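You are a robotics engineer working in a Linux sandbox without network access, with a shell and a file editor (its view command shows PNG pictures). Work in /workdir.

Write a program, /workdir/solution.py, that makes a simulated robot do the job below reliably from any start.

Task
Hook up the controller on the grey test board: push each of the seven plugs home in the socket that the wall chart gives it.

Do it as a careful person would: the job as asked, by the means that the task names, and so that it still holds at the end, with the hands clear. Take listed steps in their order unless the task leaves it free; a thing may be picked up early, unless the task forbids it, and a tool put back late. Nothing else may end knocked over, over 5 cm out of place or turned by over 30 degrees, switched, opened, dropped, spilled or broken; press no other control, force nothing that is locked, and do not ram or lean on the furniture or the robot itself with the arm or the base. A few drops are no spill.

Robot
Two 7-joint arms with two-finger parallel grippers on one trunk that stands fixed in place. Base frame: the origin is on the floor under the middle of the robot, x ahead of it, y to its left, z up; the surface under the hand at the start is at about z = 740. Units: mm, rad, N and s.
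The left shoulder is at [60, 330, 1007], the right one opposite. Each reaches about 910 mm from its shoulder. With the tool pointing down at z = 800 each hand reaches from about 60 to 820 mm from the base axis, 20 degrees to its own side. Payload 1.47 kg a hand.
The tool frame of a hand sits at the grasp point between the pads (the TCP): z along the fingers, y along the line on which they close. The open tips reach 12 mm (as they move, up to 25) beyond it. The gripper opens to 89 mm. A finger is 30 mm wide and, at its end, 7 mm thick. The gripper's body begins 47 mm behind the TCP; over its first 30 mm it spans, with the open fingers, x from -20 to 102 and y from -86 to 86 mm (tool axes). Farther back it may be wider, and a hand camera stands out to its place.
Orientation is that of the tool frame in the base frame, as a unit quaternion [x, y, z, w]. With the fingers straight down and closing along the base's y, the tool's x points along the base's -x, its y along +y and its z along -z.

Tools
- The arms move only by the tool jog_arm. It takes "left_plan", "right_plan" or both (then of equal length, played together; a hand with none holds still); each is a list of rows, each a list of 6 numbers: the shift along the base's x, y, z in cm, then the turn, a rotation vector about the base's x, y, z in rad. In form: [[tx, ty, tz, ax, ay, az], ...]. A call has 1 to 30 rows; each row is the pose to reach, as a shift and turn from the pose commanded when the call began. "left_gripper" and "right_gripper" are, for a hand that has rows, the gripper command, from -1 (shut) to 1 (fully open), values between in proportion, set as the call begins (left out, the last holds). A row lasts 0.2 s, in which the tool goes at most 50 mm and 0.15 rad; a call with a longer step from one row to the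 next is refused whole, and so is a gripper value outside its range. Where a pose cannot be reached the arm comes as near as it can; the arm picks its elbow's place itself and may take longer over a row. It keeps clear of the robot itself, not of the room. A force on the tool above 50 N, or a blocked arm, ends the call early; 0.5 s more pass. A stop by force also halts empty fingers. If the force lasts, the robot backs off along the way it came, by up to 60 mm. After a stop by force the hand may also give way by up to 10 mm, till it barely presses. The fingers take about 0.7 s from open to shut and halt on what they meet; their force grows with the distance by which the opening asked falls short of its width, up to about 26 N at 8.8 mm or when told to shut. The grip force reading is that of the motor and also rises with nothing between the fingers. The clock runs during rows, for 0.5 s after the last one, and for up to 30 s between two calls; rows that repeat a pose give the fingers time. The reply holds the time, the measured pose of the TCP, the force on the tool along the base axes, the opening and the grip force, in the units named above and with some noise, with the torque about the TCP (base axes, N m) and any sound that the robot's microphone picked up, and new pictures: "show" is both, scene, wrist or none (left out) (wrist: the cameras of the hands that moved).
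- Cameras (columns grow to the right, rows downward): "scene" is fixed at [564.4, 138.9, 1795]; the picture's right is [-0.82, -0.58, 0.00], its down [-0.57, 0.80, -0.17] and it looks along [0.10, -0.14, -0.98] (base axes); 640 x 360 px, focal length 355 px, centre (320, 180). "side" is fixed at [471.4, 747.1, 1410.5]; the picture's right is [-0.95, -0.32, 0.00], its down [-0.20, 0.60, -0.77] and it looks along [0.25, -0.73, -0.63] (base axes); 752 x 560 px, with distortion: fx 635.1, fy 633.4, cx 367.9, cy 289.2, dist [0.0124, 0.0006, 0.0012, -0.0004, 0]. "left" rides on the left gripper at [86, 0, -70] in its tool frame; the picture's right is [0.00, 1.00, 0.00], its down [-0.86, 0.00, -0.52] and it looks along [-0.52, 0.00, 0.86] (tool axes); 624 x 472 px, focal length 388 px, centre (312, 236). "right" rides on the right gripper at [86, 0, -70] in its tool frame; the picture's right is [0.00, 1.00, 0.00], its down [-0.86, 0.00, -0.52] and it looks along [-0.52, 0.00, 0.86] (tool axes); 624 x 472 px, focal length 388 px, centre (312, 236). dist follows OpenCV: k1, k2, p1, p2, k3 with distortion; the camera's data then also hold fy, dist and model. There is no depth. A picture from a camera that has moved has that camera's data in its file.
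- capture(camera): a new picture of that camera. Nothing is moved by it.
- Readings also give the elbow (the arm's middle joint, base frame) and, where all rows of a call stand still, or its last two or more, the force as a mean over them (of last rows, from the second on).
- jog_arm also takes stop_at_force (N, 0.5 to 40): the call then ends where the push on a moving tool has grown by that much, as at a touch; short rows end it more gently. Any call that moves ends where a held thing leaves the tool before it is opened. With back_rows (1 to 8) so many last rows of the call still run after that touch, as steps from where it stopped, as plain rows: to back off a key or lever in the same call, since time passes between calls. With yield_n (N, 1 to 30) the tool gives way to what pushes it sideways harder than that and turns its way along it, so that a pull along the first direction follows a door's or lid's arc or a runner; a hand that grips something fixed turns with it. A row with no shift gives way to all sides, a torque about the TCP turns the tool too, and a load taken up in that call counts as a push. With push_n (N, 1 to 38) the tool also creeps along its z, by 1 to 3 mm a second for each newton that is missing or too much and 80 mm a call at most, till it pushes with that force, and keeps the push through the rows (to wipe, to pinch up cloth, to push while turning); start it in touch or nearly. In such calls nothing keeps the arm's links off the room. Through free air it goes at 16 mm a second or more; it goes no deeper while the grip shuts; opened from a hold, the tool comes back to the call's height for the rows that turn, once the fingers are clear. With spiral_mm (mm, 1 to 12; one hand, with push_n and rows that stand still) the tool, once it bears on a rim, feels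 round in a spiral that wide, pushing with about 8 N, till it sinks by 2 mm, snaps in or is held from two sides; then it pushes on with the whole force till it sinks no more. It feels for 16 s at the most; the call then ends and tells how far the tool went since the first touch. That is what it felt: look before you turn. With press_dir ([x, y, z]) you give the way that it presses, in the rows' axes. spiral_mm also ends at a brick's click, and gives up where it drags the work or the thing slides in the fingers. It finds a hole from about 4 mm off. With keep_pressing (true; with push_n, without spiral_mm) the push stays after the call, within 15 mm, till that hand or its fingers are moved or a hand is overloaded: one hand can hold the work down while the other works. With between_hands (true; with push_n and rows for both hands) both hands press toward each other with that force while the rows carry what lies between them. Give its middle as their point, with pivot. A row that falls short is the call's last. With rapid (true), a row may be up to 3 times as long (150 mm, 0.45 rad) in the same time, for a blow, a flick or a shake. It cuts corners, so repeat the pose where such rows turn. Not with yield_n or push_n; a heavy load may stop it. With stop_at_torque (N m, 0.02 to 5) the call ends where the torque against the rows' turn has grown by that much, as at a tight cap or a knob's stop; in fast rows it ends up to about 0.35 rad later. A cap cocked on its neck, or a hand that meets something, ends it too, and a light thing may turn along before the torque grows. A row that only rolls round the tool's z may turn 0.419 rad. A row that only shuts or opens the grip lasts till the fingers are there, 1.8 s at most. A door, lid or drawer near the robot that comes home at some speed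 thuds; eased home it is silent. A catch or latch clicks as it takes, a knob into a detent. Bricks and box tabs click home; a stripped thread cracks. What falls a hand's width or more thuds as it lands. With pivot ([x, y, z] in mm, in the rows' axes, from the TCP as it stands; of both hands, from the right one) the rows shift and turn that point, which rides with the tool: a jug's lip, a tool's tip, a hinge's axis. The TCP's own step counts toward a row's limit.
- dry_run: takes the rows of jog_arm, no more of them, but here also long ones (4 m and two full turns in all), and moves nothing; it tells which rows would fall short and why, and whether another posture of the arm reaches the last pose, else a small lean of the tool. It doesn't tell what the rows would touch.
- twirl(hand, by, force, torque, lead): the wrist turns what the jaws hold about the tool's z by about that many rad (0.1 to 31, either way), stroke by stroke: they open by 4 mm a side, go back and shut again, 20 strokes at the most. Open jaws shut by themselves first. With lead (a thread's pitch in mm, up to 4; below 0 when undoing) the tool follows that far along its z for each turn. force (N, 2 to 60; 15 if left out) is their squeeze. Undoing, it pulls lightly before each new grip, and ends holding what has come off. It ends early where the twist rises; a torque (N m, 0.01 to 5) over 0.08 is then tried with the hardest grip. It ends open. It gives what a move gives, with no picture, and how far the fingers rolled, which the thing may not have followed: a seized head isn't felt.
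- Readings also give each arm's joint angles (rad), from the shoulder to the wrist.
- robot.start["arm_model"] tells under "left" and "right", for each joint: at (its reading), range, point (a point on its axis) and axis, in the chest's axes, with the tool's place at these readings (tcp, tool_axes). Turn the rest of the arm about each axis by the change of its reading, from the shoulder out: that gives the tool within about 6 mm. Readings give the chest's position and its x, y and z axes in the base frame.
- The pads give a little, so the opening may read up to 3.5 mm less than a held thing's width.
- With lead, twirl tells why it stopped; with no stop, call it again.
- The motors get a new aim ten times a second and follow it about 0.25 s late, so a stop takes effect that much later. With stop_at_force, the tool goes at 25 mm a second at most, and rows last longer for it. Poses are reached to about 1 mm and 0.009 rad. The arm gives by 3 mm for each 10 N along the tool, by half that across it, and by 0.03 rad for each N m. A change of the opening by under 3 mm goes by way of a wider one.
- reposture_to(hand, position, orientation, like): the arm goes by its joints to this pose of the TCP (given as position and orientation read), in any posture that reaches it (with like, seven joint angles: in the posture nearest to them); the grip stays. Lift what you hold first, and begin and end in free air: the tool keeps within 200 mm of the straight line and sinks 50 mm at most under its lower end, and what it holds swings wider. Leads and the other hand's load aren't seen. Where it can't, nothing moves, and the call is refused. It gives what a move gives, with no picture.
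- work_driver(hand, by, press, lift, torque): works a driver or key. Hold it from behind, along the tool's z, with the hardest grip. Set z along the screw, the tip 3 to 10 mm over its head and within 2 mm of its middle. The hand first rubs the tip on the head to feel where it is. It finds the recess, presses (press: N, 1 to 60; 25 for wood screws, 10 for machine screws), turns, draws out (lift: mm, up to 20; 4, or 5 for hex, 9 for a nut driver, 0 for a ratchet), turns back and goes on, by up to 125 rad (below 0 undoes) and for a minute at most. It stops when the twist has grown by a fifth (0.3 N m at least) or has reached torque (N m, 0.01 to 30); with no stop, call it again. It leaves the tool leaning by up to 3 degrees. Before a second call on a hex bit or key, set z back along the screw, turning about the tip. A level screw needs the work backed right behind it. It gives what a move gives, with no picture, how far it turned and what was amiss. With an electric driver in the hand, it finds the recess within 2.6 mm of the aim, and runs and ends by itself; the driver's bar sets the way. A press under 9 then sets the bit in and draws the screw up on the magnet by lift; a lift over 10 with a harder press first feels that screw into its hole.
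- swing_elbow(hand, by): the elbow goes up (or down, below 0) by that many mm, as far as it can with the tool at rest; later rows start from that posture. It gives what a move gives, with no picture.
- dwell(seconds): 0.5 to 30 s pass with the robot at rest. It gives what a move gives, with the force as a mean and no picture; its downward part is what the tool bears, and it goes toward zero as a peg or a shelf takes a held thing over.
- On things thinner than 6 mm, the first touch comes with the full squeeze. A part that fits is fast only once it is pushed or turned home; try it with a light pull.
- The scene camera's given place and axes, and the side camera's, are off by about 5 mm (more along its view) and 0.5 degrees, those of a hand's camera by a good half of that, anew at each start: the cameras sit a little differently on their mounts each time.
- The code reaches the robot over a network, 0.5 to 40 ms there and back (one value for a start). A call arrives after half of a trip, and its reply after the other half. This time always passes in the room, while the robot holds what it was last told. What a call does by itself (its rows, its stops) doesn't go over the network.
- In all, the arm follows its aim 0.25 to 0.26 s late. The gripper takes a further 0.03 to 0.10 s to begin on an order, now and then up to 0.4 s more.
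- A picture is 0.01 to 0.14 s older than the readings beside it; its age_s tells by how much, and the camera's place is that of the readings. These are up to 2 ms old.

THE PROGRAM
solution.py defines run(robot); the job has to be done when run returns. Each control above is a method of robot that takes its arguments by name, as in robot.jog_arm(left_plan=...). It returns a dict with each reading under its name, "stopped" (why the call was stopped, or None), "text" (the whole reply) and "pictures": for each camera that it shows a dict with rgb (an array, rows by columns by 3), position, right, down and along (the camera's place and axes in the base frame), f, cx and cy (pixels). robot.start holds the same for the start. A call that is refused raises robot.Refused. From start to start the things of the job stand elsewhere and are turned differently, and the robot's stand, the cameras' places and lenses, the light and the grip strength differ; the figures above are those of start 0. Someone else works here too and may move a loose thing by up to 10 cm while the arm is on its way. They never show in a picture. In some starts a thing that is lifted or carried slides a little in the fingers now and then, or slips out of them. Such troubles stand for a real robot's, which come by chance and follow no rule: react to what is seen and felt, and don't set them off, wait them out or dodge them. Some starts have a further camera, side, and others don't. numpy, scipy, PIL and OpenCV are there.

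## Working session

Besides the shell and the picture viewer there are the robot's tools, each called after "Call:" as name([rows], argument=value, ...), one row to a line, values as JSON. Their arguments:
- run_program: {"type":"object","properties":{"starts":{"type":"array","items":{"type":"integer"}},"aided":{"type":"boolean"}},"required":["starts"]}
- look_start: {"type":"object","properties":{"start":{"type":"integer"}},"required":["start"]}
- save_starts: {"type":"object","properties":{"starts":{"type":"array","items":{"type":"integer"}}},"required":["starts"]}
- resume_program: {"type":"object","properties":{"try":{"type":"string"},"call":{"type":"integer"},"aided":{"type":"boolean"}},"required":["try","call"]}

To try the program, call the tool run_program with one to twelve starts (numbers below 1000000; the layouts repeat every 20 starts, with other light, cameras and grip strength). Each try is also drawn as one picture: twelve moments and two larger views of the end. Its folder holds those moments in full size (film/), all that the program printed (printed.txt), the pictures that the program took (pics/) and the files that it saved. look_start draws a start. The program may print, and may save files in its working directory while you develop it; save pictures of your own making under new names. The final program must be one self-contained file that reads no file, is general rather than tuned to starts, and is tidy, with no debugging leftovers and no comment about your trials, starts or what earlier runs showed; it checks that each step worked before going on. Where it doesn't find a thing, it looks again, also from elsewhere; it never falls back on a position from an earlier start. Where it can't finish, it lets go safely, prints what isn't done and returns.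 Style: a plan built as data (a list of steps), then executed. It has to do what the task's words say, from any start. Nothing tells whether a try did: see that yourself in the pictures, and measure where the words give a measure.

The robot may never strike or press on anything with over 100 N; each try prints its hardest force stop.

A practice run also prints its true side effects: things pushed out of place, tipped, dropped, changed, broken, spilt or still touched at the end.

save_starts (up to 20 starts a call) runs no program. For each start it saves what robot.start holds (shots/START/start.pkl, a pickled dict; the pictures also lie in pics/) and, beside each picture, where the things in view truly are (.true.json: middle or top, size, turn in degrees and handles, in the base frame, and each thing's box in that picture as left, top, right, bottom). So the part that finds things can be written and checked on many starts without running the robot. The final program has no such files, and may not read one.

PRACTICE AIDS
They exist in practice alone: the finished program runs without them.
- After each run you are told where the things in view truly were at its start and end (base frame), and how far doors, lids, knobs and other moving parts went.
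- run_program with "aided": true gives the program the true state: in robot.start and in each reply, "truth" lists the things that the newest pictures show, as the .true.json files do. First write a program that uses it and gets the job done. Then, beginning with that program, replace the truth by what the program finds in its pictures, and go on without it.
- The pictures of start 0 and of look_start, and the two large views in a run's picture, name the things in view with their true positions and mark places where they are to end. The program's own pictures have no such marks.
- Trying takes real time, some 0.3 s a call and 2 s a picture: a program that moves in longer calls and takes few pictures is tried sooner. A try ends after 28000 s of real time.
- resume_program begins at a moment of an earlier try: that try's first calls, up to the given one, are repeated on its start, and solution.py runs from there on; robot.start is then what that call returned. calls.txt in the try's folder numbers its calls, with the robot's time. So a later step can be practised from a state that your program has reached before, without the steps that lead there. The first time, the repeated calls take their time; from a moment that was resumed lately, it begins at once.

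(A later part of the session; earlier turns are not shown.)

```bash
cd /workdir && wc -l src/*.py && cat src/a_head.py src/b_view.py
```

```text
   84 src/a_head.py
  195 src/b_view.py
  219 src/c_plug.py
  123 src/d_hand.py
  129 src/e_plan.py
  430 src/f_job.py
 1180 total
"""Hook up the controller on the test board: seven plugs into the sockets that the wall chart names.

The hand cameras are calibrated on the row of sockets, the chart is read from the wall, and a plan
(a list of steps) is built from what lies on the board.  Every step looks before it moves and checks
its result; when one fails, the board is looked at again and the rest of the plan is built anew.
Units are mm, rad, N and s.  The rail frame has its origin in the mouth of the middle socket, x into
the sockets, y along the row towards socket 1, z up.  A plug's frame has its origin in the middle of
the plug and x towards its nose.
"""
from collections import Counter, namedtuple
from itertools import combinations, permutations, product

import cv2
import numpy as np
from scipy.ndimage import map_coordinates
from scipy.optimize import least_squares
from scipy.spatial.transform import Rotation as Rot

# ---------------------------------------------------------------- the parts

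Lead = namedtuple("Lead", "hue width height thickness length anchor heading spring")
LEADS = {  # hue (degrees); plug body; cable; where and which way (degrees) it enters its device; its spring
    "green": Lead(128, 14, 12, 4.4, 270, (-165, 266), 45, 1),
    "red": Lead(4, 22, 14, 5.5, 274, (56, 200), 0, 16),
    "yellow": Lead(51, 22, 14, 5.5, 264, (-65, 227), 35, 3),
    "orange": Lead(28, 14, 12, 4.4, 298, (-13, -248), -15, 1),
    "purple": Lead(-82, 14, 12, 4.4, 324, (-158, -277), -65, 1),
    "black": Lead(None, 17, 12, 4.4, 296, (86, -204), -10, 3),
    "blue": Lead(-142, 14, 12, 4.4, 305, (-75, -268), -55, 1),
}
PLUG_BOOT, PLUG_REAR, PLUG_SHOULDER, PLUG_TIP = -28.0, -19.0, 9.0, 19.0
FINGER_ROOM = 12.0  # that an open finger needs beside a plug
SOCKET_SIZES = [(14, 12), (22, 14), (22, 14), (14, 12), (14, 12), (17, 12), (14, 12)]
SOCKET_PITCH = 46.0
MOUTH_HEIGHT = 20.0  # over the board
BENCH_HEIGHT = 740.0  # nominal; the board's height is felt
FREE_AREA = ((-228, -12), (-262, 228))  # of the board, in the rail frame
WALL = 275.0  # behind the sockets
MOTOR_AXIS, MOTOR_RADIUS, MOTOR_FACE = (-30.0, 34.0), 50.0, 232.0

# ---------------------------------------------------------------- geometry


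def turn(yaw):
    return Rot.from_rotvec([0.0, 0.0, yaw])


def wrap(angle):
    return (angle + np.pi) % (2 * np.pi) - np.pi


class Frame:
    """A position and an orientation in the base frame."""

    def __init__(self, pos, rot):
        self.pos = np.array(pos, float)
        self.rot = rot if isinstance(rot, Rot) else turn(rot)
        self.axes = self.rot.as_matrix()
        self.yaw = float(np.arctan2(self.axes[1, 0], self.axes[0, 0]))

    def world(self, points):
        return np.asarray(points, float) @ self.axes.T + self.pos

    def local(self, points):
        return (np.asarray(points, float) - self.pos) @ self.axes

    def times(self, other):
        return Frame(self.world(other.pos), self.rot * other.rot)

    def inverse(self):
        return Frame(self.local([0, 0, 0]), self.rot.inv())

    def shifted(self, offset):
        return Frame(self.pos + offset, self.rot)


def grid(*axes):
    return np.stack(np.meshgrid(*axes, indexing="ij"), -1).reshape(-1, len(axes))


def socket_y(number):
    return (4 - number) * SOCKET_PITCH


# ---------------------------------------------------------------- pictures


class View:
    """A picture with its camera; `mount` corrects the camera's given place and axes."""

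    def __init__(self, picture, mount=None):
        self.rgb = np.asarray(picture["rgb"], np.float32)
        self.relief = cv2.GaussianBlur(self.rgb.mean(axis=2), (0, 0), 0.7)
        axes = np.array([picture["right"], picture["down"], picture["along"]], float).T
        self.given = Frame(picture["position"], Rot.from_matrix(axes))
        self.focal = np.array([picture["f"], picture.get("fy", picture["f"])], float)
        self.centre = np.array([picture["cx"], picture["cy"]], float) - 0.5
        self.dist = np.array(picture.get("dist", np.zeros(5)), float)
        self.clear = np.ones(self.relief.shape, np.uint8)
        self.camera = self.given
        if mount is not None:
            self.remount(mount)

    def remount(self, mount):
        self.camera = self.given.times(Frame(mount[:3], Rot.from_rotvec(mount[3:6])))

    def project(self, points):
        local = self.camera.local(points)
        depth = np.maximum(local[..., 2], 1.0)
        x, y = local[..., 0] / depth, local[..., 1] / depth
        if self.dist.any():
            k1, k2, p1, p2, k3 = self.dist
            r2 = np.minimum(x * x + y * y, 4.0)
            gain = 1 + r2 * (k1 + r2 * (k2 + r2 * k3))
            x, y = (x * gain + 2 * p1 * x * y + p2 * (r2 + 2 * x * x),
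                    y * gain + 2 * p2 * x * y + p1 * (r2 + 2 * y * y))
        return np.stack([x, y], -1) * self.focal + self.centre

    def hide_fingers(self, tool, gap):
        tip = finger_tip(gap) + 3
        for side in (-1, 1):
            inner = gap / 2 - 3
            blade = grid([-17, 17], side * np.array([inner, inner + 15]), [tip])
            root = grid([-17, 20], side * np.array([inner, inner + 34]), [tip - 45])
            link = grid([-17, 20], side * np.array([inner, 90]), [-60])
            for part in (np.vstack([blade, root]), np.vstack([root, link])):
                hull = cv2.convexHull(np.int32(self.project(tool.world(part))))
                cv2.fillConvexPoly(self.clear, hull, 0)

    def resample(self, image, points):
        """The image at a 2D array of points, and where it shows them."""
        u, v = np.moveaxis(self.project(points).astype(np.float32), -1, 0)
        return (cv2.remap(image, u, v, cv2.INTER_LINEAR, borderMode=cv2.BORDER_REPLICATE),
                cv2.remap(self.clear, u, v, cv2.INTER_NEAREST) > 0)


def finger_tip(gap):
    """How far the finger tips reach beyond the TCP."""
    return float(np.interp(gap, [0, 20, 38, 60, 89], [25.2, 25.2, 24.5, 21.0, 12.0]))


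def lookup(image, uv, order=1):
    return map_coordinates(image, [uv[..., 1], uv[..., 0]], order=order, mode="constant")


def edge(start, end, bright_side, count, trim=1.5):
    """Rows of (point, direction, way to the bright side) along a straight edge."""
    start, end = np.array(start, float), np.array(end, float)
    along = (end - start) / np.linalg.norm(end - start)
    points = np.linspace(start + trim * along, end - trim * along, count)
    return np.hstack([points, np.tile(along, (count, 1)), np.tile(bright_side, (count, 1))])


Match = namedtuple("Match", "points pixels normals visible")


def match_edges(view, edges, frame, reach):
    """Looks across each model edge, up to `reach` pixels, for the step from dark to bright."""
    points = frame.world(edges[:, :3])
    uv = view.project(points)
    along = view.project(points + 0.5 * edges[:, 3:6] @ frame.axes.T) - uv
    along /= np.linalg.norm(along, axis=1, keepdims=True) + 1e-9
    normals = np.stack([-along[:, 1], along[:, 0]], 1)
    inward = view.project(points + 0.5 * edges[:, 6:9] @ frame.axes.T) - uv
    normals *= np.where((inward * normals).sum(1) < 0, -1, 1)[:, None]
    steps = np.arange(-reach - 1, reach + 1.01, 0.5)
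    line = uv[:, None] + steps[None, :, None] * normals[:, None]
    profile = np.mean([lookup(view.relief, line + k * along[:, None]) for k in (-1, 0, 1)], axis=0)
    slope, steps = profile[:, 2:] - profile[:, :-2], steps[1:-1]
    best = (slope * np.exp(-0.5 * (steps / reach) ** 2))[:, 1:-1].argmax(1) + 1
    row = np.arange(len(best))
    before, peak, after = (slope[row, best + k] for k in (-1, 0, 1))
    offset = steps[best] + 0.25 * (before - after) / np.minimum(before - 2 * peak + after, -1e-6)
    visible = (lookup(view.clear, line[:, 0], 0) > 0) & (lookup(view.clear, line[:, -1], 0) > 0)
    good = visible & (peak >= before) & (peak >= after) & (peak > 0.04 * profile[row, best + 1] + 1.5)
    return Match(edges[good, :3], (uv + offset[:, None] * normals)[good], normals[good], int(visible.sum()))


def misfit(view, match, frame):
    return ((view.project(frame.world(match.points)) - match.pixels) * match.normals).sum(1)


def share_fitting(view, match, frame, pixels=1.0):
    return float((np.abs(misfit(view, match, frame)) < pixels).sum() / max(match.visible, 12))


def fit_edges(views, edges_of, frame_of, guess, sigma, reaches):
    """Fits the parameters of `frame_of` to the views.  Returns them and the share of edges that fit."""
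    guess, sigma = np.array(guess, float), np.array(sigma, float)
    scaled = np.zeros(len(guess))
    for reach in reaches:
        frame = frame_of(guess + sigma * scaled)
        matches = [match_edges(view, edges_of(view, frame), frame, reach) for view in views]

        def residuals(values):
            trial = frame_of(guess + sigma * values)
            errors = np.concatenate([misfit(v, m, trial) for v, m in zip(views, matches)])
            soft = reach / 4
            return np.concatenate([np.sign(errors) * soft * np.sqrt(np.log1p((errors / soft) ** 2)), values])

        scaled = least_squares(residuals, scaled, max_nfev=8).x
    values = guess + sigma * scaled
    frame = frame_of(values)
    return values, min(share_fitting(v, m, frame, reaches[-1] / 2) for v, m in zip(views, matches))


# ---------------------------------------------------------------- the row of sockets


def socket_edges(number):
    width, height = SOCKET_SIZES[number - 1]
    y, low, high, depth = socket_y(number), -10.0, 11.2, 25.7
    side, mouth_y, mouth_z = width / 2 + 2.87, width / 2 - 1.76, height / 2 - 1.83
    parts = [edge((0, y - side, low), (0, y + side, low), (0, 0, 1), 7),
             edge((depth, y - side, high), (depth, y + side, high), (-1, 0, 0), 7)]
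    for s in (-1, 1):
        parts += [edge((0, y - mouth_y, s * mouth_z), (0, y + mouth_y, s * mouth_z), (0, 0, s), 5),
                  edge((0, y + s * mouth_y, -mouth_z), (0, y + s * mouth_y, mouth_z), (0, s, 0), 3),
                  edge((0, y + s * side, low), (0, y + s * side, high), (0, -s, 0), 7),
                  edge((0, y + s * side, high), (depth, y + s * side, high), (0, -s, 0), 7)]
    return np.vstack(parts)


RAIL_EDGES = np.vstack([socket_edges(number) for number in range(1, 8)])


def guess_rails(view, count=3, step=2.0):
    """Places where seven bright socket tops alternate with dark gaps, the likeliest first."""
    xs, ys = np.arange(400, 900, step), np.arange(-480, 480, step)
    level = BENCH_HEIGHT + 4 + MOUTH_HEIGHT
    image, seen = view.resample(np.log(view.relief + 12), grid(xs, ys, [level + 11]).reshape(len(xs), -1, 3))
    image = cv2.GaussianBlur(image, (0, 0), 1.0)

    def moved(yaw, y):
        dx, dy, _ = turn(yaw).apply([8, y, 0]) / step
        return cv2.warpAffine(image, np.float32([[1, 0, dy], [0, 1, dx]]), image.shape[::-1],
                              flags=cv2.INTER_LINEAR | cv2.WARP_INVERSE_MAP, borderMode=cv2.BORDER_REPLICATE)

    yaws, scores = np.radians(np.arange(-30, 30.1, 1.5)), []
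    for yaw in yaws:
        gaps = [moved(yaw, socket_y(n + 0.5)) for n in range(8)]
        contrast = np.array([(moved(yaw, socket_y(n) - 7) + moved(yaw, socket_y(n) + 7)) / 2
                             - np.maximum(gaps[n - 1], gaps[n]) for n in range(1, 8)])
        scores.append(np.clip(contrast, -0.3, 0.8).mean(0) + 0.2 * contrast.mean(0))
    best, which = np.where(seen, np.max(scores, axis=0), -9), np.argmax(scores, axis=0)
    guesses = []
    for _ in range(count):
        i, j = np.unravel_index(best.argmax(), best.shape)
        guesses.append(Frame([xs[i], ys[j], level], yaws[which[i, j]]))
        best[max(i - 4, 0):i + 5, max(j - 10, 0):j + 11] = -9
    return guesses


def find_rail(view):
    """The rail in a hand's picture of the whole row, or None."""
    fits = []
    for guess in guess_rails(view):
        for back in (-6, 0, 6):
            fits.append(fit_edges([view], lambda *_: RAIL_EDGES, lambda p: Frame(p[:3], p[3]),
                                  [*guess.world([back, 0, 0]), guess.yaw], [8, 8, 3, 0.05], (7, 5, 3, 2)))
    values, share = max(fits, key=lambda fit: fit[1])
    rail = Frame(values[:3], values[3])
    shares = [share_fitting(view, match_edges(view, socket_edges(n), rail, 2), rail) for n in range(1, 8)]
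    return rail if share > 0.5 and min(shares) > 0.25 else None


def calibrate(views, rail, mouth_height=None):
    """The rail and the camera's mounting error that explain all views, and the share that fits."""
    def frame_of(values):
        for view in views:
            view.remount(values[4:])
        return Frame(values[:3], values[3])

    height, doubt = (rail.pos[2], 4) if mouth_height is None else (mouth_height, 0.02)
    values, share = fit_edges(views, lambda *_: RAIL_EDGES, frame_of, [*rail.pos[:2], height, rail.yaw] + [0] * 6,
                              [5, 5, doubt, 0.03] + [3] * 3 + [0.005] * 3, (12, 9, 6, 4, 3, 2.5))
    return Frame(values[:3], values[3]), values[4:], share
```

```bash
cd /workdir && cat src/c_plug.py src/d_hand.py
```

```text
# ---------------------------------------------------------------- plugs and leads on the board

BOOT_POINTS = grid([-21, -23, -25, -27, -29, -32, -35, -38], [-1.5, 0, 1.5], [1])  # in the plug's frame


def colour_parts(log_rgb):
    """Brightness, hue (degrees), saturation and warmth of log colours taken against a grey."""
    red, green, blue = np.moveaxis(log_rgb, -1, 0)
    x, y = red - (green + blue) / 2, 0.866 * (green - blue)
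    return (red + green + blue) / 3, np.degrees(np.arctan2(y, x)), np.hypot(x, y), red - blue


def colour_masks(log_rgb):
    """For each lead, how much each pixel looks like it, from 0 to 1."""
    brightness, hue, saturation, _ = colour_parts(log_rgb)
    masks = {}
    for name, lead in LEADS.items():
        if lead.hue is None:
            masks[name] = np.clip((-0.35 - brightness) / 0.35, 0, 1) * (saturation < 0.25)
        else:
            near = 11 if 0 <= lead.hue < 60 else 25
            masks[name] = np.clip((saturation - 0.15) / 0.15, 0, 1) * (np.abs((hue - lead.hue + 180) % 360 - 180) < near)
    return masks


def plug_boxes(name):
    lead = LEADS[name]
    w, h, r = lead.width / 2 - 0.2, lead.height / 2 - 0.2, lead.thickness / 2 + 2
    return [np.array([(PLUG_REAR + 0.2, -w, -h), (PLUG_SHOULDER - 0.2, w, h)]),
            np.array([(PLUG_SHOULDER - 0.2, 2.45 - w, 2.45 - h), (PLUG_TIP - 0.2, w - 2.45, h - 2.45)]),
            np.array([(PLUG_REAR - 14, -r, -r), (PLUG_REAR + 0.2, r, r)])]


def plug_outline(name, view, plug):
    """The edges of body and nose that stand against the background in this view."""
    boxes, eye, parts = plug_boxes(name), plug.local(view.camera.pos), []
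    for box, others in ((boxes[0], boxes[1:]), (boxes[1], boxes[::2])):
        for axis, ends in product(range(3), product((0, 1), repeat=2)):
            across = [a for a in range(3) if a != axis]
            facing = [(eye[a] > box[1, a]) if e else (eye[a] < box[0, a]) for a, e in zip(across, ends)]
            if facing[0] == facing[1]:
                continue
            start, end, inward = box[0].copy(), box[1].copy(), np.zeros(3)
            for a, e in zip(across, ends):
                start[a] = end[a] = box[e, a]
                inward[a] = 1 - 2 * e
            rows = edge(start, end, inward, max(2, int((end - start)[axis] / 1.5)), 1.0)
            rays = rows[:, :3] - 0.7 * inward - eye
            rays[np.abs(rays) < 1e-6] = 1e-6
            for other in others:
                cuts = np.sort([(corner - eye) / rays for corner in other], axis=0)
                rows, rays = (a[cuts[0].max(1) > cuts[1].min(1)] for a in (rows, rays))
            parts.append(rows)
    return np.vstack(parts)


class TopView:
    """A hand's picture redrawn as a map of the board, with what is plug and what is lead."""

    def __init__(self, view, rail, xs, ys):
        self.camera, self.rail = view.camera, rail
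        self.corner, self.step, self.level = np.array([xs[0], ys[0]]), xs[1] - xs[0], 8 - MOUTH_HEIGHT
        self.cells = grid(xs, ys, [self.level]).reshape(len(xs), len(ys), 3)
        rgb, seen = view.resample(cv2.GaussianBlur(view.rgb, (0, 0), 0.7), rail.world(self.cells))
        self.clear = seen.astype(np.uint8)
        (x0, x1), (y0, y1) = FREE_AREA
        free = seen & np.outer((xs > x0) & (xs < x1), (ys > y0) & (ys < y1))
        colours = self.against_board(np.log(rgb + 10), free if free.sum() > 500 else np.ones_like(free))
        brightness, _, saturation, warmth = colour_parts(colours)
        self.likeness = {name: (mask * seen).astype(np.float32) for name, mask in colour_masks(colours).items()}
        self.likeness["black"][xs > FREE_AREA[0][1]] = 0
        self.masks = {name: (likeness > 0.9).astype(np.float32) for name, likeness in self.likeness.items()}
        self.leads = sum(self.masks.values()) > 0
        pale = np.clip((0.3 - saturation) / 0.1, 0, 1) * np.clip((brightness + 0.9) / 0.3, 0, 1)
        white = (np.clip(brightness, -0.05, 0.5) + 3.0 * np.clip(warmth, -0.03, 0.12)) * pale
        self.white = np.clip(white / 0.45, 0, 1) * seen
        self.relief = cv2.GaussianBlur(40 + 150 * white, (0, 0), 0.7)

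    def against_board(self, log_rgb, free):
        board = overall = np.median(log_rgb[free], axis=0)
        size, small = free.shape[::-1], tuple(max(2, int(n * self.step / 4)) for n in free.shape[::-1])

        def spread(image):
            coarse = cv2.GaussianBlur(cv2.resize(image, small, interpolation=cv2.INTER_AREA), (0, 0), 3.5)
            return cv2.resize(coarse, size)

        for _ in range(2):
            brightness, _, saturation, warmth = colour_parts(log_rgb - board)
            bare = (free & (saturation < 0.07) & (warmth < 0.05) & (np.abs(brightness + 0.1) < 0.35)).astype(np.float32)
            board = (spread(log_rgb * bare[..., None]) + 0.01 * overall) / (spread(bare)[..., None] + 0.01)
        return log_rgb - board

    def project(self, points):
        eye, points = self.rail.local(self.camera.pos), self.rail.local(points)
        scale = (self.level - eye[2]) / (points[..., 2:] - eye[2])
        return ((eye[:2] + scale * (points[..., :2] - eye[:2]) - self.corner) / self.step)[..., ::-1]

    def at(self, image, points):
        return lookup(image, self.project(points), 0)

    def strangers(self, name):
        return sum(mask for other, mask in self.masks.items() if other != name) > 0

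    def shows_socket(self, number):
        return self.at(self.clear, self.rail.world(grid([-40, -10], socket_y(number) + np.array([-9, 9]), [6]))).all()

    def find_plug(self, name, known):
        """The loose plug whose lead has this colour, as a Frame; or None.  `known` holds the
        places of the plugs that have been found already."""
        lead, stride = LEADS[name], max(1, round(2 / self.step))
        half = lead.width / 2
        lying = lead.height / 2 - MOUTH_HEIGHT
        spots = cv2.GaussianBlur(self.white, (0, 0), 3 / self.step) > 0.3
        spots &= cv2.dilate(self.masks[name], np.ones((int(56 / self.step),) * 2)) > 0
        x, y = self.cells[..., 0], self.cells[..., 1]
        spots &= (x < -12) & (x > FREE_AREA[0][0] - 25) & ((y < MOTOR_FACE - 8) | (x < MOTOR_AXIS[0] - MOTOR_RADIUS))
        spots = self.cells[::stride, ::stride][spots[::stride, ::stride]]
        eye = self.rail.local(self.camera.pos)
        spots = self.rail.world(eye + (spots - eye) * (lying - eye[2]) / (self.level - eye[2]))
        for other in known.values():
            spots = spots[np.linalg.norm(spots - other.pos, axis=1) > 12]
        if not len(spots):
            return None
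        top = lead.height / 2
        body = np.vstack([grid(np.linspace(-17, 7, 6), [2 - half, 0, half - 2], [top]),
                          grid([13, 17], [5 - half, half - 5], [top - 3])])
        ring = np.vstack([grid(np.linspace(-16, 16, 5), [-half - 6, half + 6], [0]),
                          grid([-25, 24], [-4, 0, 4], [0])])
        best, maybe_white = (0.0, None), np.maximum(self.white, 0.5 * self.strangers(name))
        for yaw in np.radians(np.arange(-180, 180, 7.5)):
            def mean(image, points):
                return self.at(image, spots[:, None] + turn(yaw).apply(points)).mean(1)

            coloured = np.minimum(3.5 * mean(self.likeness[name], BOOT_POINTS), 1)
            score = (mean(maybe_white, body) - 0.7 * mean(self.white, ring)) * (0.15 + coloured)
            if score.max() > best[0]:
                best = (score.max(), [*spots[score.argmax()], yaw])
        if best[0] < 0.25:
            return None
        values, share = fit_edges([self], lambda view, frame: plug_outline(name, view, frame),
                                  lambda p: Frame(p[:3], p[3]), best[1], [3, 3, 0.01, 0.15],
                                  [r / self.step for r in (4, 2.5, 1.8)])
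        plug = Frame(values[:3], wrap(values[3]))
        return plug if share > 0.3 and self.boot_colour(plug, set(LEADS) - set(known)) == name else None

    def boot_colour(self, plug, names):
        """Of the leads at the plug's boot, that which ends there; another runs on past the body."""
        across = plug.world(grid([-14, -6, 2], np.arange(-20, 21), [3])).reshape(3, -1, 3)
        shares = {name: self.at(self.likeness[name], plug.world(BOOT_POINTS)).mean() for name in names}
        name = max(names, key=lambda name: shares[name] * (1 - 0.75 * self.at(self.masks[name], across).max(1).mean()))
        in_sight = 1 - self.at(self.strangers(name), plug.world(BOOT_POINTS)).mean()
        return name if shares[name] > 0.17 * max(in_sight, 0.35) else None

    def find_seated(self, name, number):
        """The plug that sits in this socket, home or not, as a Frame; or None."""
        lead, xs = LEADS[name], np.arange(-42, -20, 0.25)
        lane = grid(xs, socket_y(number) + np.linspace(2 - lead.width / 2, lead.width / 2 - 2, 9), [lead.height / 2])
        profile = lookup(self.relief, self.project(self.rail.world(lane))).reshape(len(xs), -1).mean(1)
        rise = profile[8:] - profile[:-8]
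        rear = xs[4:-4][rise.argmax()]
        plug = self.rail.times(Frame([rear - PLUG_REAR, socket_y(number), 0], 0.0))
        body = self.at(self.white, plug.world(grid([-15, -9, -3, 3], [-4, 0, 4], [lead.height / 2]))).mean()
        return plug if body > 0.55 and rise.max() > 8 and rear > PLUG_REAR - PLUG_TIP else None

    def leads_at(self, name, plug, start, end):
        """For this stretch of a plug: how much of the room for the fingers beside it is taken by any
        lead and by the other plugs' leads, and how much of its top is covered by those."""
        half, height = LEADS[name].width / 2, LEADS[name].height
        xs, low, high, strangers = np.arange(start, end + 1, 2), 3 - height / 2, 3 + height / 2, self.strangers(name)
        sides = np.outer([-1, 1], np.linspace(half + 1.5, half + FINGER_ROOM + 1, 8)).ravel()
        return (self.at(self.leads, plug.world(grid(xs, sides, [low]))).mean(),
                self.at(strangers, plug.world(grid(xs, sides, [low, high]))).mean(),
                self.at(strangers, plug.world(grid(xs, np.linspace(-half, half, 7), [high]))).mean())

    def lead_points(self, name):
        """Where this lead lies on the free part of the board, as (x, y) in the rail frame."""
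        stride = max(1, round(3 / self.step))
        points = self.cells[::stride, ::stride][self.masks[name][::stride, ::stride] > 0]
        eye = self.rail.local(self.camera.pos)
        points = (eye + (points - eye) * (3 - MOUTH_HEIGHT - eye[2]) / (self.level - eye[2]))[:, :2]
        low, high = np.transpose(FREE_AREA)
        return points[np.all((points > low) & (points < high), axis=1)]


def held_outline(name):
    """The edges of a held plug that show from behind: nose and shoulders, and the flanks at the pads."""
    (_, _, _), (shoulder, w, h) = plug_boxes(name)[0]
    (_, _, _), (tip, nose_w, nose_h) = plug_boxes(name)[1]
    parts = [edge((tip, -nose_w, nose_h), (tip, nose_w, nose_h), (-1, 0, 0), 8, 1.0)]
    for s in (-1, 1):
        parts += [edge((shoulder + 4, s * nose_w, nose_h), (tip, s * nose_w, nose_h), (0, -s, 0), 5, 0.8),
                  edge((shoulder, s * (nose_w + 0.6), h), (shoulder, s * w, h), (-1, 0, 0), 2, 0.6)]
    return np.vstack(parts)


# ---------------------------------------------------------------- the wall chart


def read_chart(view, rail):
    """Socket number for each lead, from the order of the coloured bars on the chart; or None."""
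    ys, zs = np.arange(-260.0, 260.0), np.arange(-10.0, 430.0)
    rgb, seen = view.resample(view.rgb, rail.world(grid([WALL], ys, zs)).reshape(len(ys), len(zs), 3))
    if seen.sum() < 1000:
        return None
    colours = np.log(cv2.GaussianBlur(rgb, (0, 0), 0.8) + 10)
    masks = colour_masks(colours - np.median(colours[seen], axis=0))
    bars = np.array([cv2.blur((mask * seen).astype(np.float32), (5, 70)) for mask in masks.values()])
    column = bars[:, bars.max(2).min(0).argmax()]
    if column.max(1).min() < 0.75:
        return None
    heights = np.array([np.median(zs[bar > 0.9 * bar.max()]) for bar in column])
    spacing = np.diff(np.sort(heights))
    if spacing.min() < 10 or np.ptp(spacing) > 0.35 * spacing.mean():
        return None
    sockets = {list(masks)[index]: row + 1 for row, index in enumerate(np.argsort(-heights))}
    fitting = all(SOCKET_SIZES[n - 1] == (LEADS[name].width, LEADS[name].height) for name, n in sockets.items())
    return sockets if fitting else None


# ---------------------------------------------------------------- the hands

FINGERS_DOWN = Rot.from_quat([0, 1, 0, 0])
FULL_GAP = 88.8
PAD_GIVE = 0.7  # of the finger tips in a light touch
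ARM_SPAN, WRIST_BACK, WRIST_UP = 649.0, 76.0, 247.0
POSTURE = {"left": [0.6, 0.4, -0.2, 1.45, 0.1, 1.3, -2.75], "right": [0.7, 0.5, -0.2, 1.3, 0.1, 1.3, -2.6]}


class StepFailed(Exception):
    """A step did not have the result that it should have."""


def tool_pose(pos, yaw=0.0, pitch=0.0):
    """Fingers down and camera behind them; pitch raises the fingers to the front."""
    return Frame(pos, turn(yaw) * Rot.from_rotvec([0, -pitch, 0]) * FINGERS_DOWN)


class Hand:
    """One arm: absolute moves over jog_arm, and its calibrated camera."""

    def __init__(self, robot, name):
        self.robot, self.name, self.side = robot, name, 1 if name == "left" else -1
        self.reply = robot.start
        self.aim = self.tool
        self.shoulder = np.add(robot.start["chest position"], robot.start["arm_model"][name]["point"][0])
        self.mount, self.rail, self.jammed = np.zeros(6), None, False

    @property
    def tool(self):
        return Frame(self.reply[self.name + "_position"], Rot.from_quat(self.reply[self.name + "_orientation"]))

    @property
    def gap(self):
        return self.reply[self.name + "_finger_gap"]

    @property
    def holding(self):
        return 8 < self.gap < 40 and self.reply[self.name + "_grip_force"] > 8

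    def spare_reach(self, pos):
        """How much farther the arm could stretch with the fingers down at this place."""
        dx, dy, dz = np.moveaxis(np.subtract(pos, self.shoulder), -1, 0)
        return ARM_SPAN - np.hypot(np.hypot(dx, dy) - WRIST_BACK, dz + WRIST_UP)

    def within_reach(self, pos, spare=12.0):
        """The place, moved sideways and then back as far as the arm needs."""
        pos = np.array(pos, float)
        for axis in (1, 0):
            while self.spare_reach(pos) < spare and abs(pos[axis] - self.shoulder[axis]) > 5:
                pos[axis] += 5 * np.sign(self.shoulder[axis] - pos[axis])
        return pos

    def yaw_for(self, plug):
        """The yaw at which the wrist can take this plug, and whether that is the wrong way round."""
        bearing = np.arctan2(*(plug.pos - self.shoulder)[1::-1])
        outward = (self.side * (plug.yaw - bearing) + 0.6) % (2 * np.pi) - 0.6
        backwards = outward > np.pi - 0.6
        return bearing + self.side * max(outward - np.pi * backwards, -0.35), backwards

    def path(self, goals, step):
        poses, last = [], self.aim
        for goal in goals:
            shift, spin = goal.pos - last.pos, (goal.rot * last.rot.inv()).as_rotvec()
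            count = int(max(1, np.ceil(np.linalg.norm(shift) / step), np.ceil(np.linalg.norm(spin) / 0.12)))
            poses += [Frame(last.pos + shift * k, Rot.from_rotvec(spin * k) * last.rot)
                      for k in np.arange(1, count + 1) / count]
            last = goal
        return poses

    def jog(self, poses, **options):
        """One call of jog_arm.  Returns False if it ended at the touch that was asked for."""
        start, way = self.aim, poses[-1].pos - self.aim.pos
        rows = [[float(v) for v in (*(pose.pos - start.pos) / 10, *(pose.rot * start.rot.inv()).as_rotvec())]
                for pose in poses]
        self.reply = self.robot.jog_arm(**{self.name + "_plan": rows}, **options)
        stopped = self.reply["stopped"] or ("out of reach" if "out of reach" in self.reply["text"] else None)
        if not stopped:
            self.aim = poses[-1]
        elif "as much as was asked" in stopped:
            self.aim = start.shifted(way * ((self.tool.pos - start.pos) @ way) / (way @ way))
        else:
            self.aim = self.tool
            raise StepFailed(f"the {self.name} hand did not get there ({stopped})")
        return not stopped

    def gripper(self, gap):
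        return {} if gap is None else {self.name + "_gripper": float(np.clip(2 * gap / FULL_GAP - 1, -1, 1))}

    def move(self, *goals, step=35.0, gap=None):
        """Goes through the poses in free air, and learns the arm's own error from where it ends."""
        poses = self.path(goals, step) + [goals[-1]]
        for first in range(0, len(poses), 30):
            self.jog(poses[first:first + 30], **self.gripper(gap))
        tool, aim = self.tool, self.aim
        self.aim = Frame(aim.pos + 0.4 * (tool.pos - aim.pos),
                         Rot.from_rotvec(0.6 * (tool.rot * aim.rot.inv()).as_rotvec()) * aim.rot)

    def touches(self, goal, step, force):
        """Goes slowly towards the pose; True if it met a push of so many newtons on the way."""
        poses = self.path([goal], step)
        return not all(self.jog(poses[first:first + 30], stop_at_force=force) for first in range(0, len(poses), 30))

    def set_gap(self, gap):
        self.jog([self.aim] * 3, **self.gripper(gap))

    def travel(self, goal):
        """A long way through free air, ending in the arm's usual posture with the fingers open."""
        try:
            self.reply = self.robot.reposture_to(hand=self.name, position=[float(v) for v in goal.pos],
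                                                 orientation=[float(v) for v in goal.rot.as_quat()],
                                                 like=POSTURE[self.name])
            self.aim = goal if np.linalg.norm(self.tool.pos - goal.pos) < 4 else self.tool
        except self.robot.Refused:
            pass
        self.move(goal, gap=FULL_GAP)

    def look(self):
        view = View(self.robot.capture(camera=self.name)["pictures"][self.name], self.mount)
        view.hide_fingers(self.tool, self.gap)
        return view
```

```bash
cd /workdir && cat src/e_plan.py
```

```text
# ---------------------------------------------------------------- planning

Step = namedtuple("Step", "action subject target", defaults=(None, None))
SPOTS = grid(np.arange(-175, -45, 12.5), np.arange(-200, 170, 12.5), [0.0])  # (x, y, yaw) to lay a plug down at
COVER_COST = 5.0  # of a lead lying across a plug, in steps
DRAG_COST = 4.0  # of a lead sweeping along the board over a plug


def lead_courses(name, poses, count=36):
    """For each (x, y, yaw) of the plug: the curve of least bending that its lead takes to the device."""
    lead, poses = LEADS[name], np.atleast_2d(poses)
    yaw = poses[:, 2:]
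    start = poses[:, :2] + PLUG_BOOT * np.hstack([np.cos(yaw), np.sin(yaw)])
    share = (np.arange(count) + 0.5) / count
    arc = (yaw + np.sign(lead.anchor[1]) * np.pi) * (1 - share) + np.radians(lead.heading) * share
    waves, bends = np.stack([np.sin(np.pi * share), np.sin(2 * np.pi * share)], 1), np.zeros((len(poses), 2))
    for _ in range(20):
        heading = arc + bends @ waves.T
        links = np.stack([np.cos(heading), np.sin(heading)], -1) * lead.length / count
        miss = lead.anchor - start - links.sum(1)
        slopes = waves.T @ (links[..., ::-1] * [-1, 1])
        normal = slopes @ slopes.transpose(0, 2, 1) + 100 * np.eye(2)
        bends += np.clip(np.linalg.solve(normal, slopes @ miss[..., None])[..., 0], -0.3, 0.3)
    return start[:, None] + np.cumsum(links, axis=1) - links


def lies_on(upper, lower):
    """The leads of one side lie on each other, with that from the device nearest the wall on top."""
    (x, y), (lower_x, lower_y) = LEADS[upper].anchor, LEADS[lower].anchor
    return y * lower_y > 0 and x > lower_x


def plug_points(name, pose):
    half = LEADS[name].width / 2
    return Frame([*pose[:2], 0], pose[2]).world(grid(np.linspace(PLUG_REAR, PLUG_TIP, 6), [-half, half], [0]))[:, :2]


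def clearance(name, poses, points):
    """How far the points (..., n, 2) stay from the plug at the poses (..., 3); below 0 they lie on it."""
    poses = np.asarray(poses, float)[..., None, :]
    dx, dy = np.moveaxis(points - poses[..., :2], -1, 0)
    cos, sin = np.cos(poses[..., 2]), np.sin(poses[..., 2])
    along, across = dx * cos + dy * sin, np.abs(dy * cos - dx * sin)
    beyond = np.maximum(along - PLUG_TIP + FINGER_ROOM, PLUG_BOOT + FINGER_ROOM - along)
    return np.maximum(beyond, across - LEADS[name].width / 2).min(-1, initial=999.0)


def cover_cost(distance, doubt=16.0):
    return COVER_COST * np.clip((FINGER_ROOM + doubt - distance) / (8 + doubt), 0, 1) ** 2


class Planner:
    """Orders the plugs so that no lead drags a loose plug along or comes to lie on it; where no
    order does that, a plug is first laid aside."""

    def __init__(self, sockets, can_carry):
        self.sockets, self.can_carry = sockets, can_carry
        self.mouths = {name: np.array([-PLUG_SHOULDER, socket_y(number), 0]) for name, number in sockets.items()}
        self.seated = {name: lead_courses(name, self.mouths[name])[0] for name in LEADS}
        self.courses = {name: lead_courses(name, SPOTS) for name in LEADS}

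    def harm(self, name, pose, other, other_poses):
        """What it costs to plug in one plug from `pose` while the other lies at each of these poses."""
        courses = lead_courses(name, np.linspace(pose, self.mouths[name], 10))
        low_half = courses[1:, courses.shape[1] // 2:].reshape(-1, 2)
        dragged = np.clip(1 - clearance(other, other_poses, low_half) / 12, 0, 1)
        return np.maximum(cover_cost(clearance(other, other_poses, courses[-1])),
                          DRAG_COST * np.maximum(dragged, lies_on(other, name)))

    def spot_costs(self, name, loose, leads):
        """What it costs, in steps, to lay this plug at each of the spots as the board is now."""
        lead, pose = LEADS[name], loose[name]
        spans = np.linalg.norm(SPOTS[:, :2] - lead.anchor, axis=1)
        costs = 1 + 0.004 * np.linalg.norm(SPOTS[:, :2] - pose[:2], axis=1)
        stretched = np.abs(spans - np.linalg.norm(pose[:2] - lead.anchor))
        narrowed = np.maximum(np.sign(lead.anchor[1]) * (SPOTS[:, 1] - pose[1]), 0)
        costs += lead.spring * (0.0015 * stretched + 0.009 * narrowed)
        for other in set(leads) - {name}:
            costs += 0.3 * cover_cost(clearance(name, SPOTS, leads[other]), 2)
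        for other in set(loose) - {name}:
            costs += 2 * cover_cost(clearance(name, SPOTS, plug_points(other, loose[other])) - 6, 8)
            costs += cover_cost(clearance(other, loose[other], self.courses[name]))
        possible = (spans < lead.length - 45) & (spans > 100)
        return np.where(possible & self.can_carry(pose, SPOTS) & self.can_carry(self.mouths[name], SPOTS), costs, 99)

    def next_step(self, loose, leads, moved, failed):
        names = sorted(loose, key=lambda name: (failed[name], self.sockets[name]))
        spots = {name: self.spot_costs(name, loose, leads) + 3 * moved[name] for name in names}
        for name, other in permutations(names, 2):
            if failed[name] > moved[other] and clearance(name, loose[name], leads[other]) < FINGER_ROOM / 2:
                return Step("set_aside", other, SPOTS[spots[other].argmin()])
        lying = {(a, b): float(self.harm(a, loose[a], b, loose[b])) for a, b in permutations(names, 2)}
        laid = {(a, b): self.harm(a, loose[a], b, SPOTS) for a, b in permutations(names, 2)}
        stranded = {name: not self.can_carry(loose[name], self.mouths[name]) for name in names}
        best = {frozenset(): (0.0, [])}
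        for size in range(1, len(names) + 1):
            for group in map(frozenset, combinations(names, size)):
                options = []
                for name in group:
                    earlier = group - {name}
                    cost, order = best[earlier]
                    stay = sum(lying[a, name] for a in earlier) + 50 * stranded[name]
                    aside = spots[name] + sum(laid[a, name] for a in earlier)
                    spot = SPOTS[aside.argmin()] if aside.min() < stay else None
                    cost += min(stay, aside.min()) - size * (0.001 * names.index(name) + 0.1 * failed[name])
                    options.append((cost, order + [(name, spot)]))
                best[group] = min(options, key=lambda option: option[0])
        order = best[frozenset(names)][1]
        first = order[0][0]
        for name, spot in reversed(order):
            if spot is not None and (name == first or lies_on(first, name) or lying[first, name] > 0.3):
                return Step("set_aside", name, spot)
        return Step("plug_in", first, self.sockets[first])

    def plan(self, loose, leads, moved, failed):
        """All steps that remain, each chosen for the board as the steps before it will leave it."""
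        loose, leads, moved, steps = dict(loose), dict(leads), Counter(moved), []
        while loose:
            steps.append(self.next_step(loose, leads, moved, failed))
            action, name, target = steps[-1]
            if action == "plug_in":
                del loose[name]
                leads[name] = self.seated[name]
            else:
                loose[name], leads[name] = target, lead_courses(name, target)[0]
                moved[name] += 1
        return steps
```

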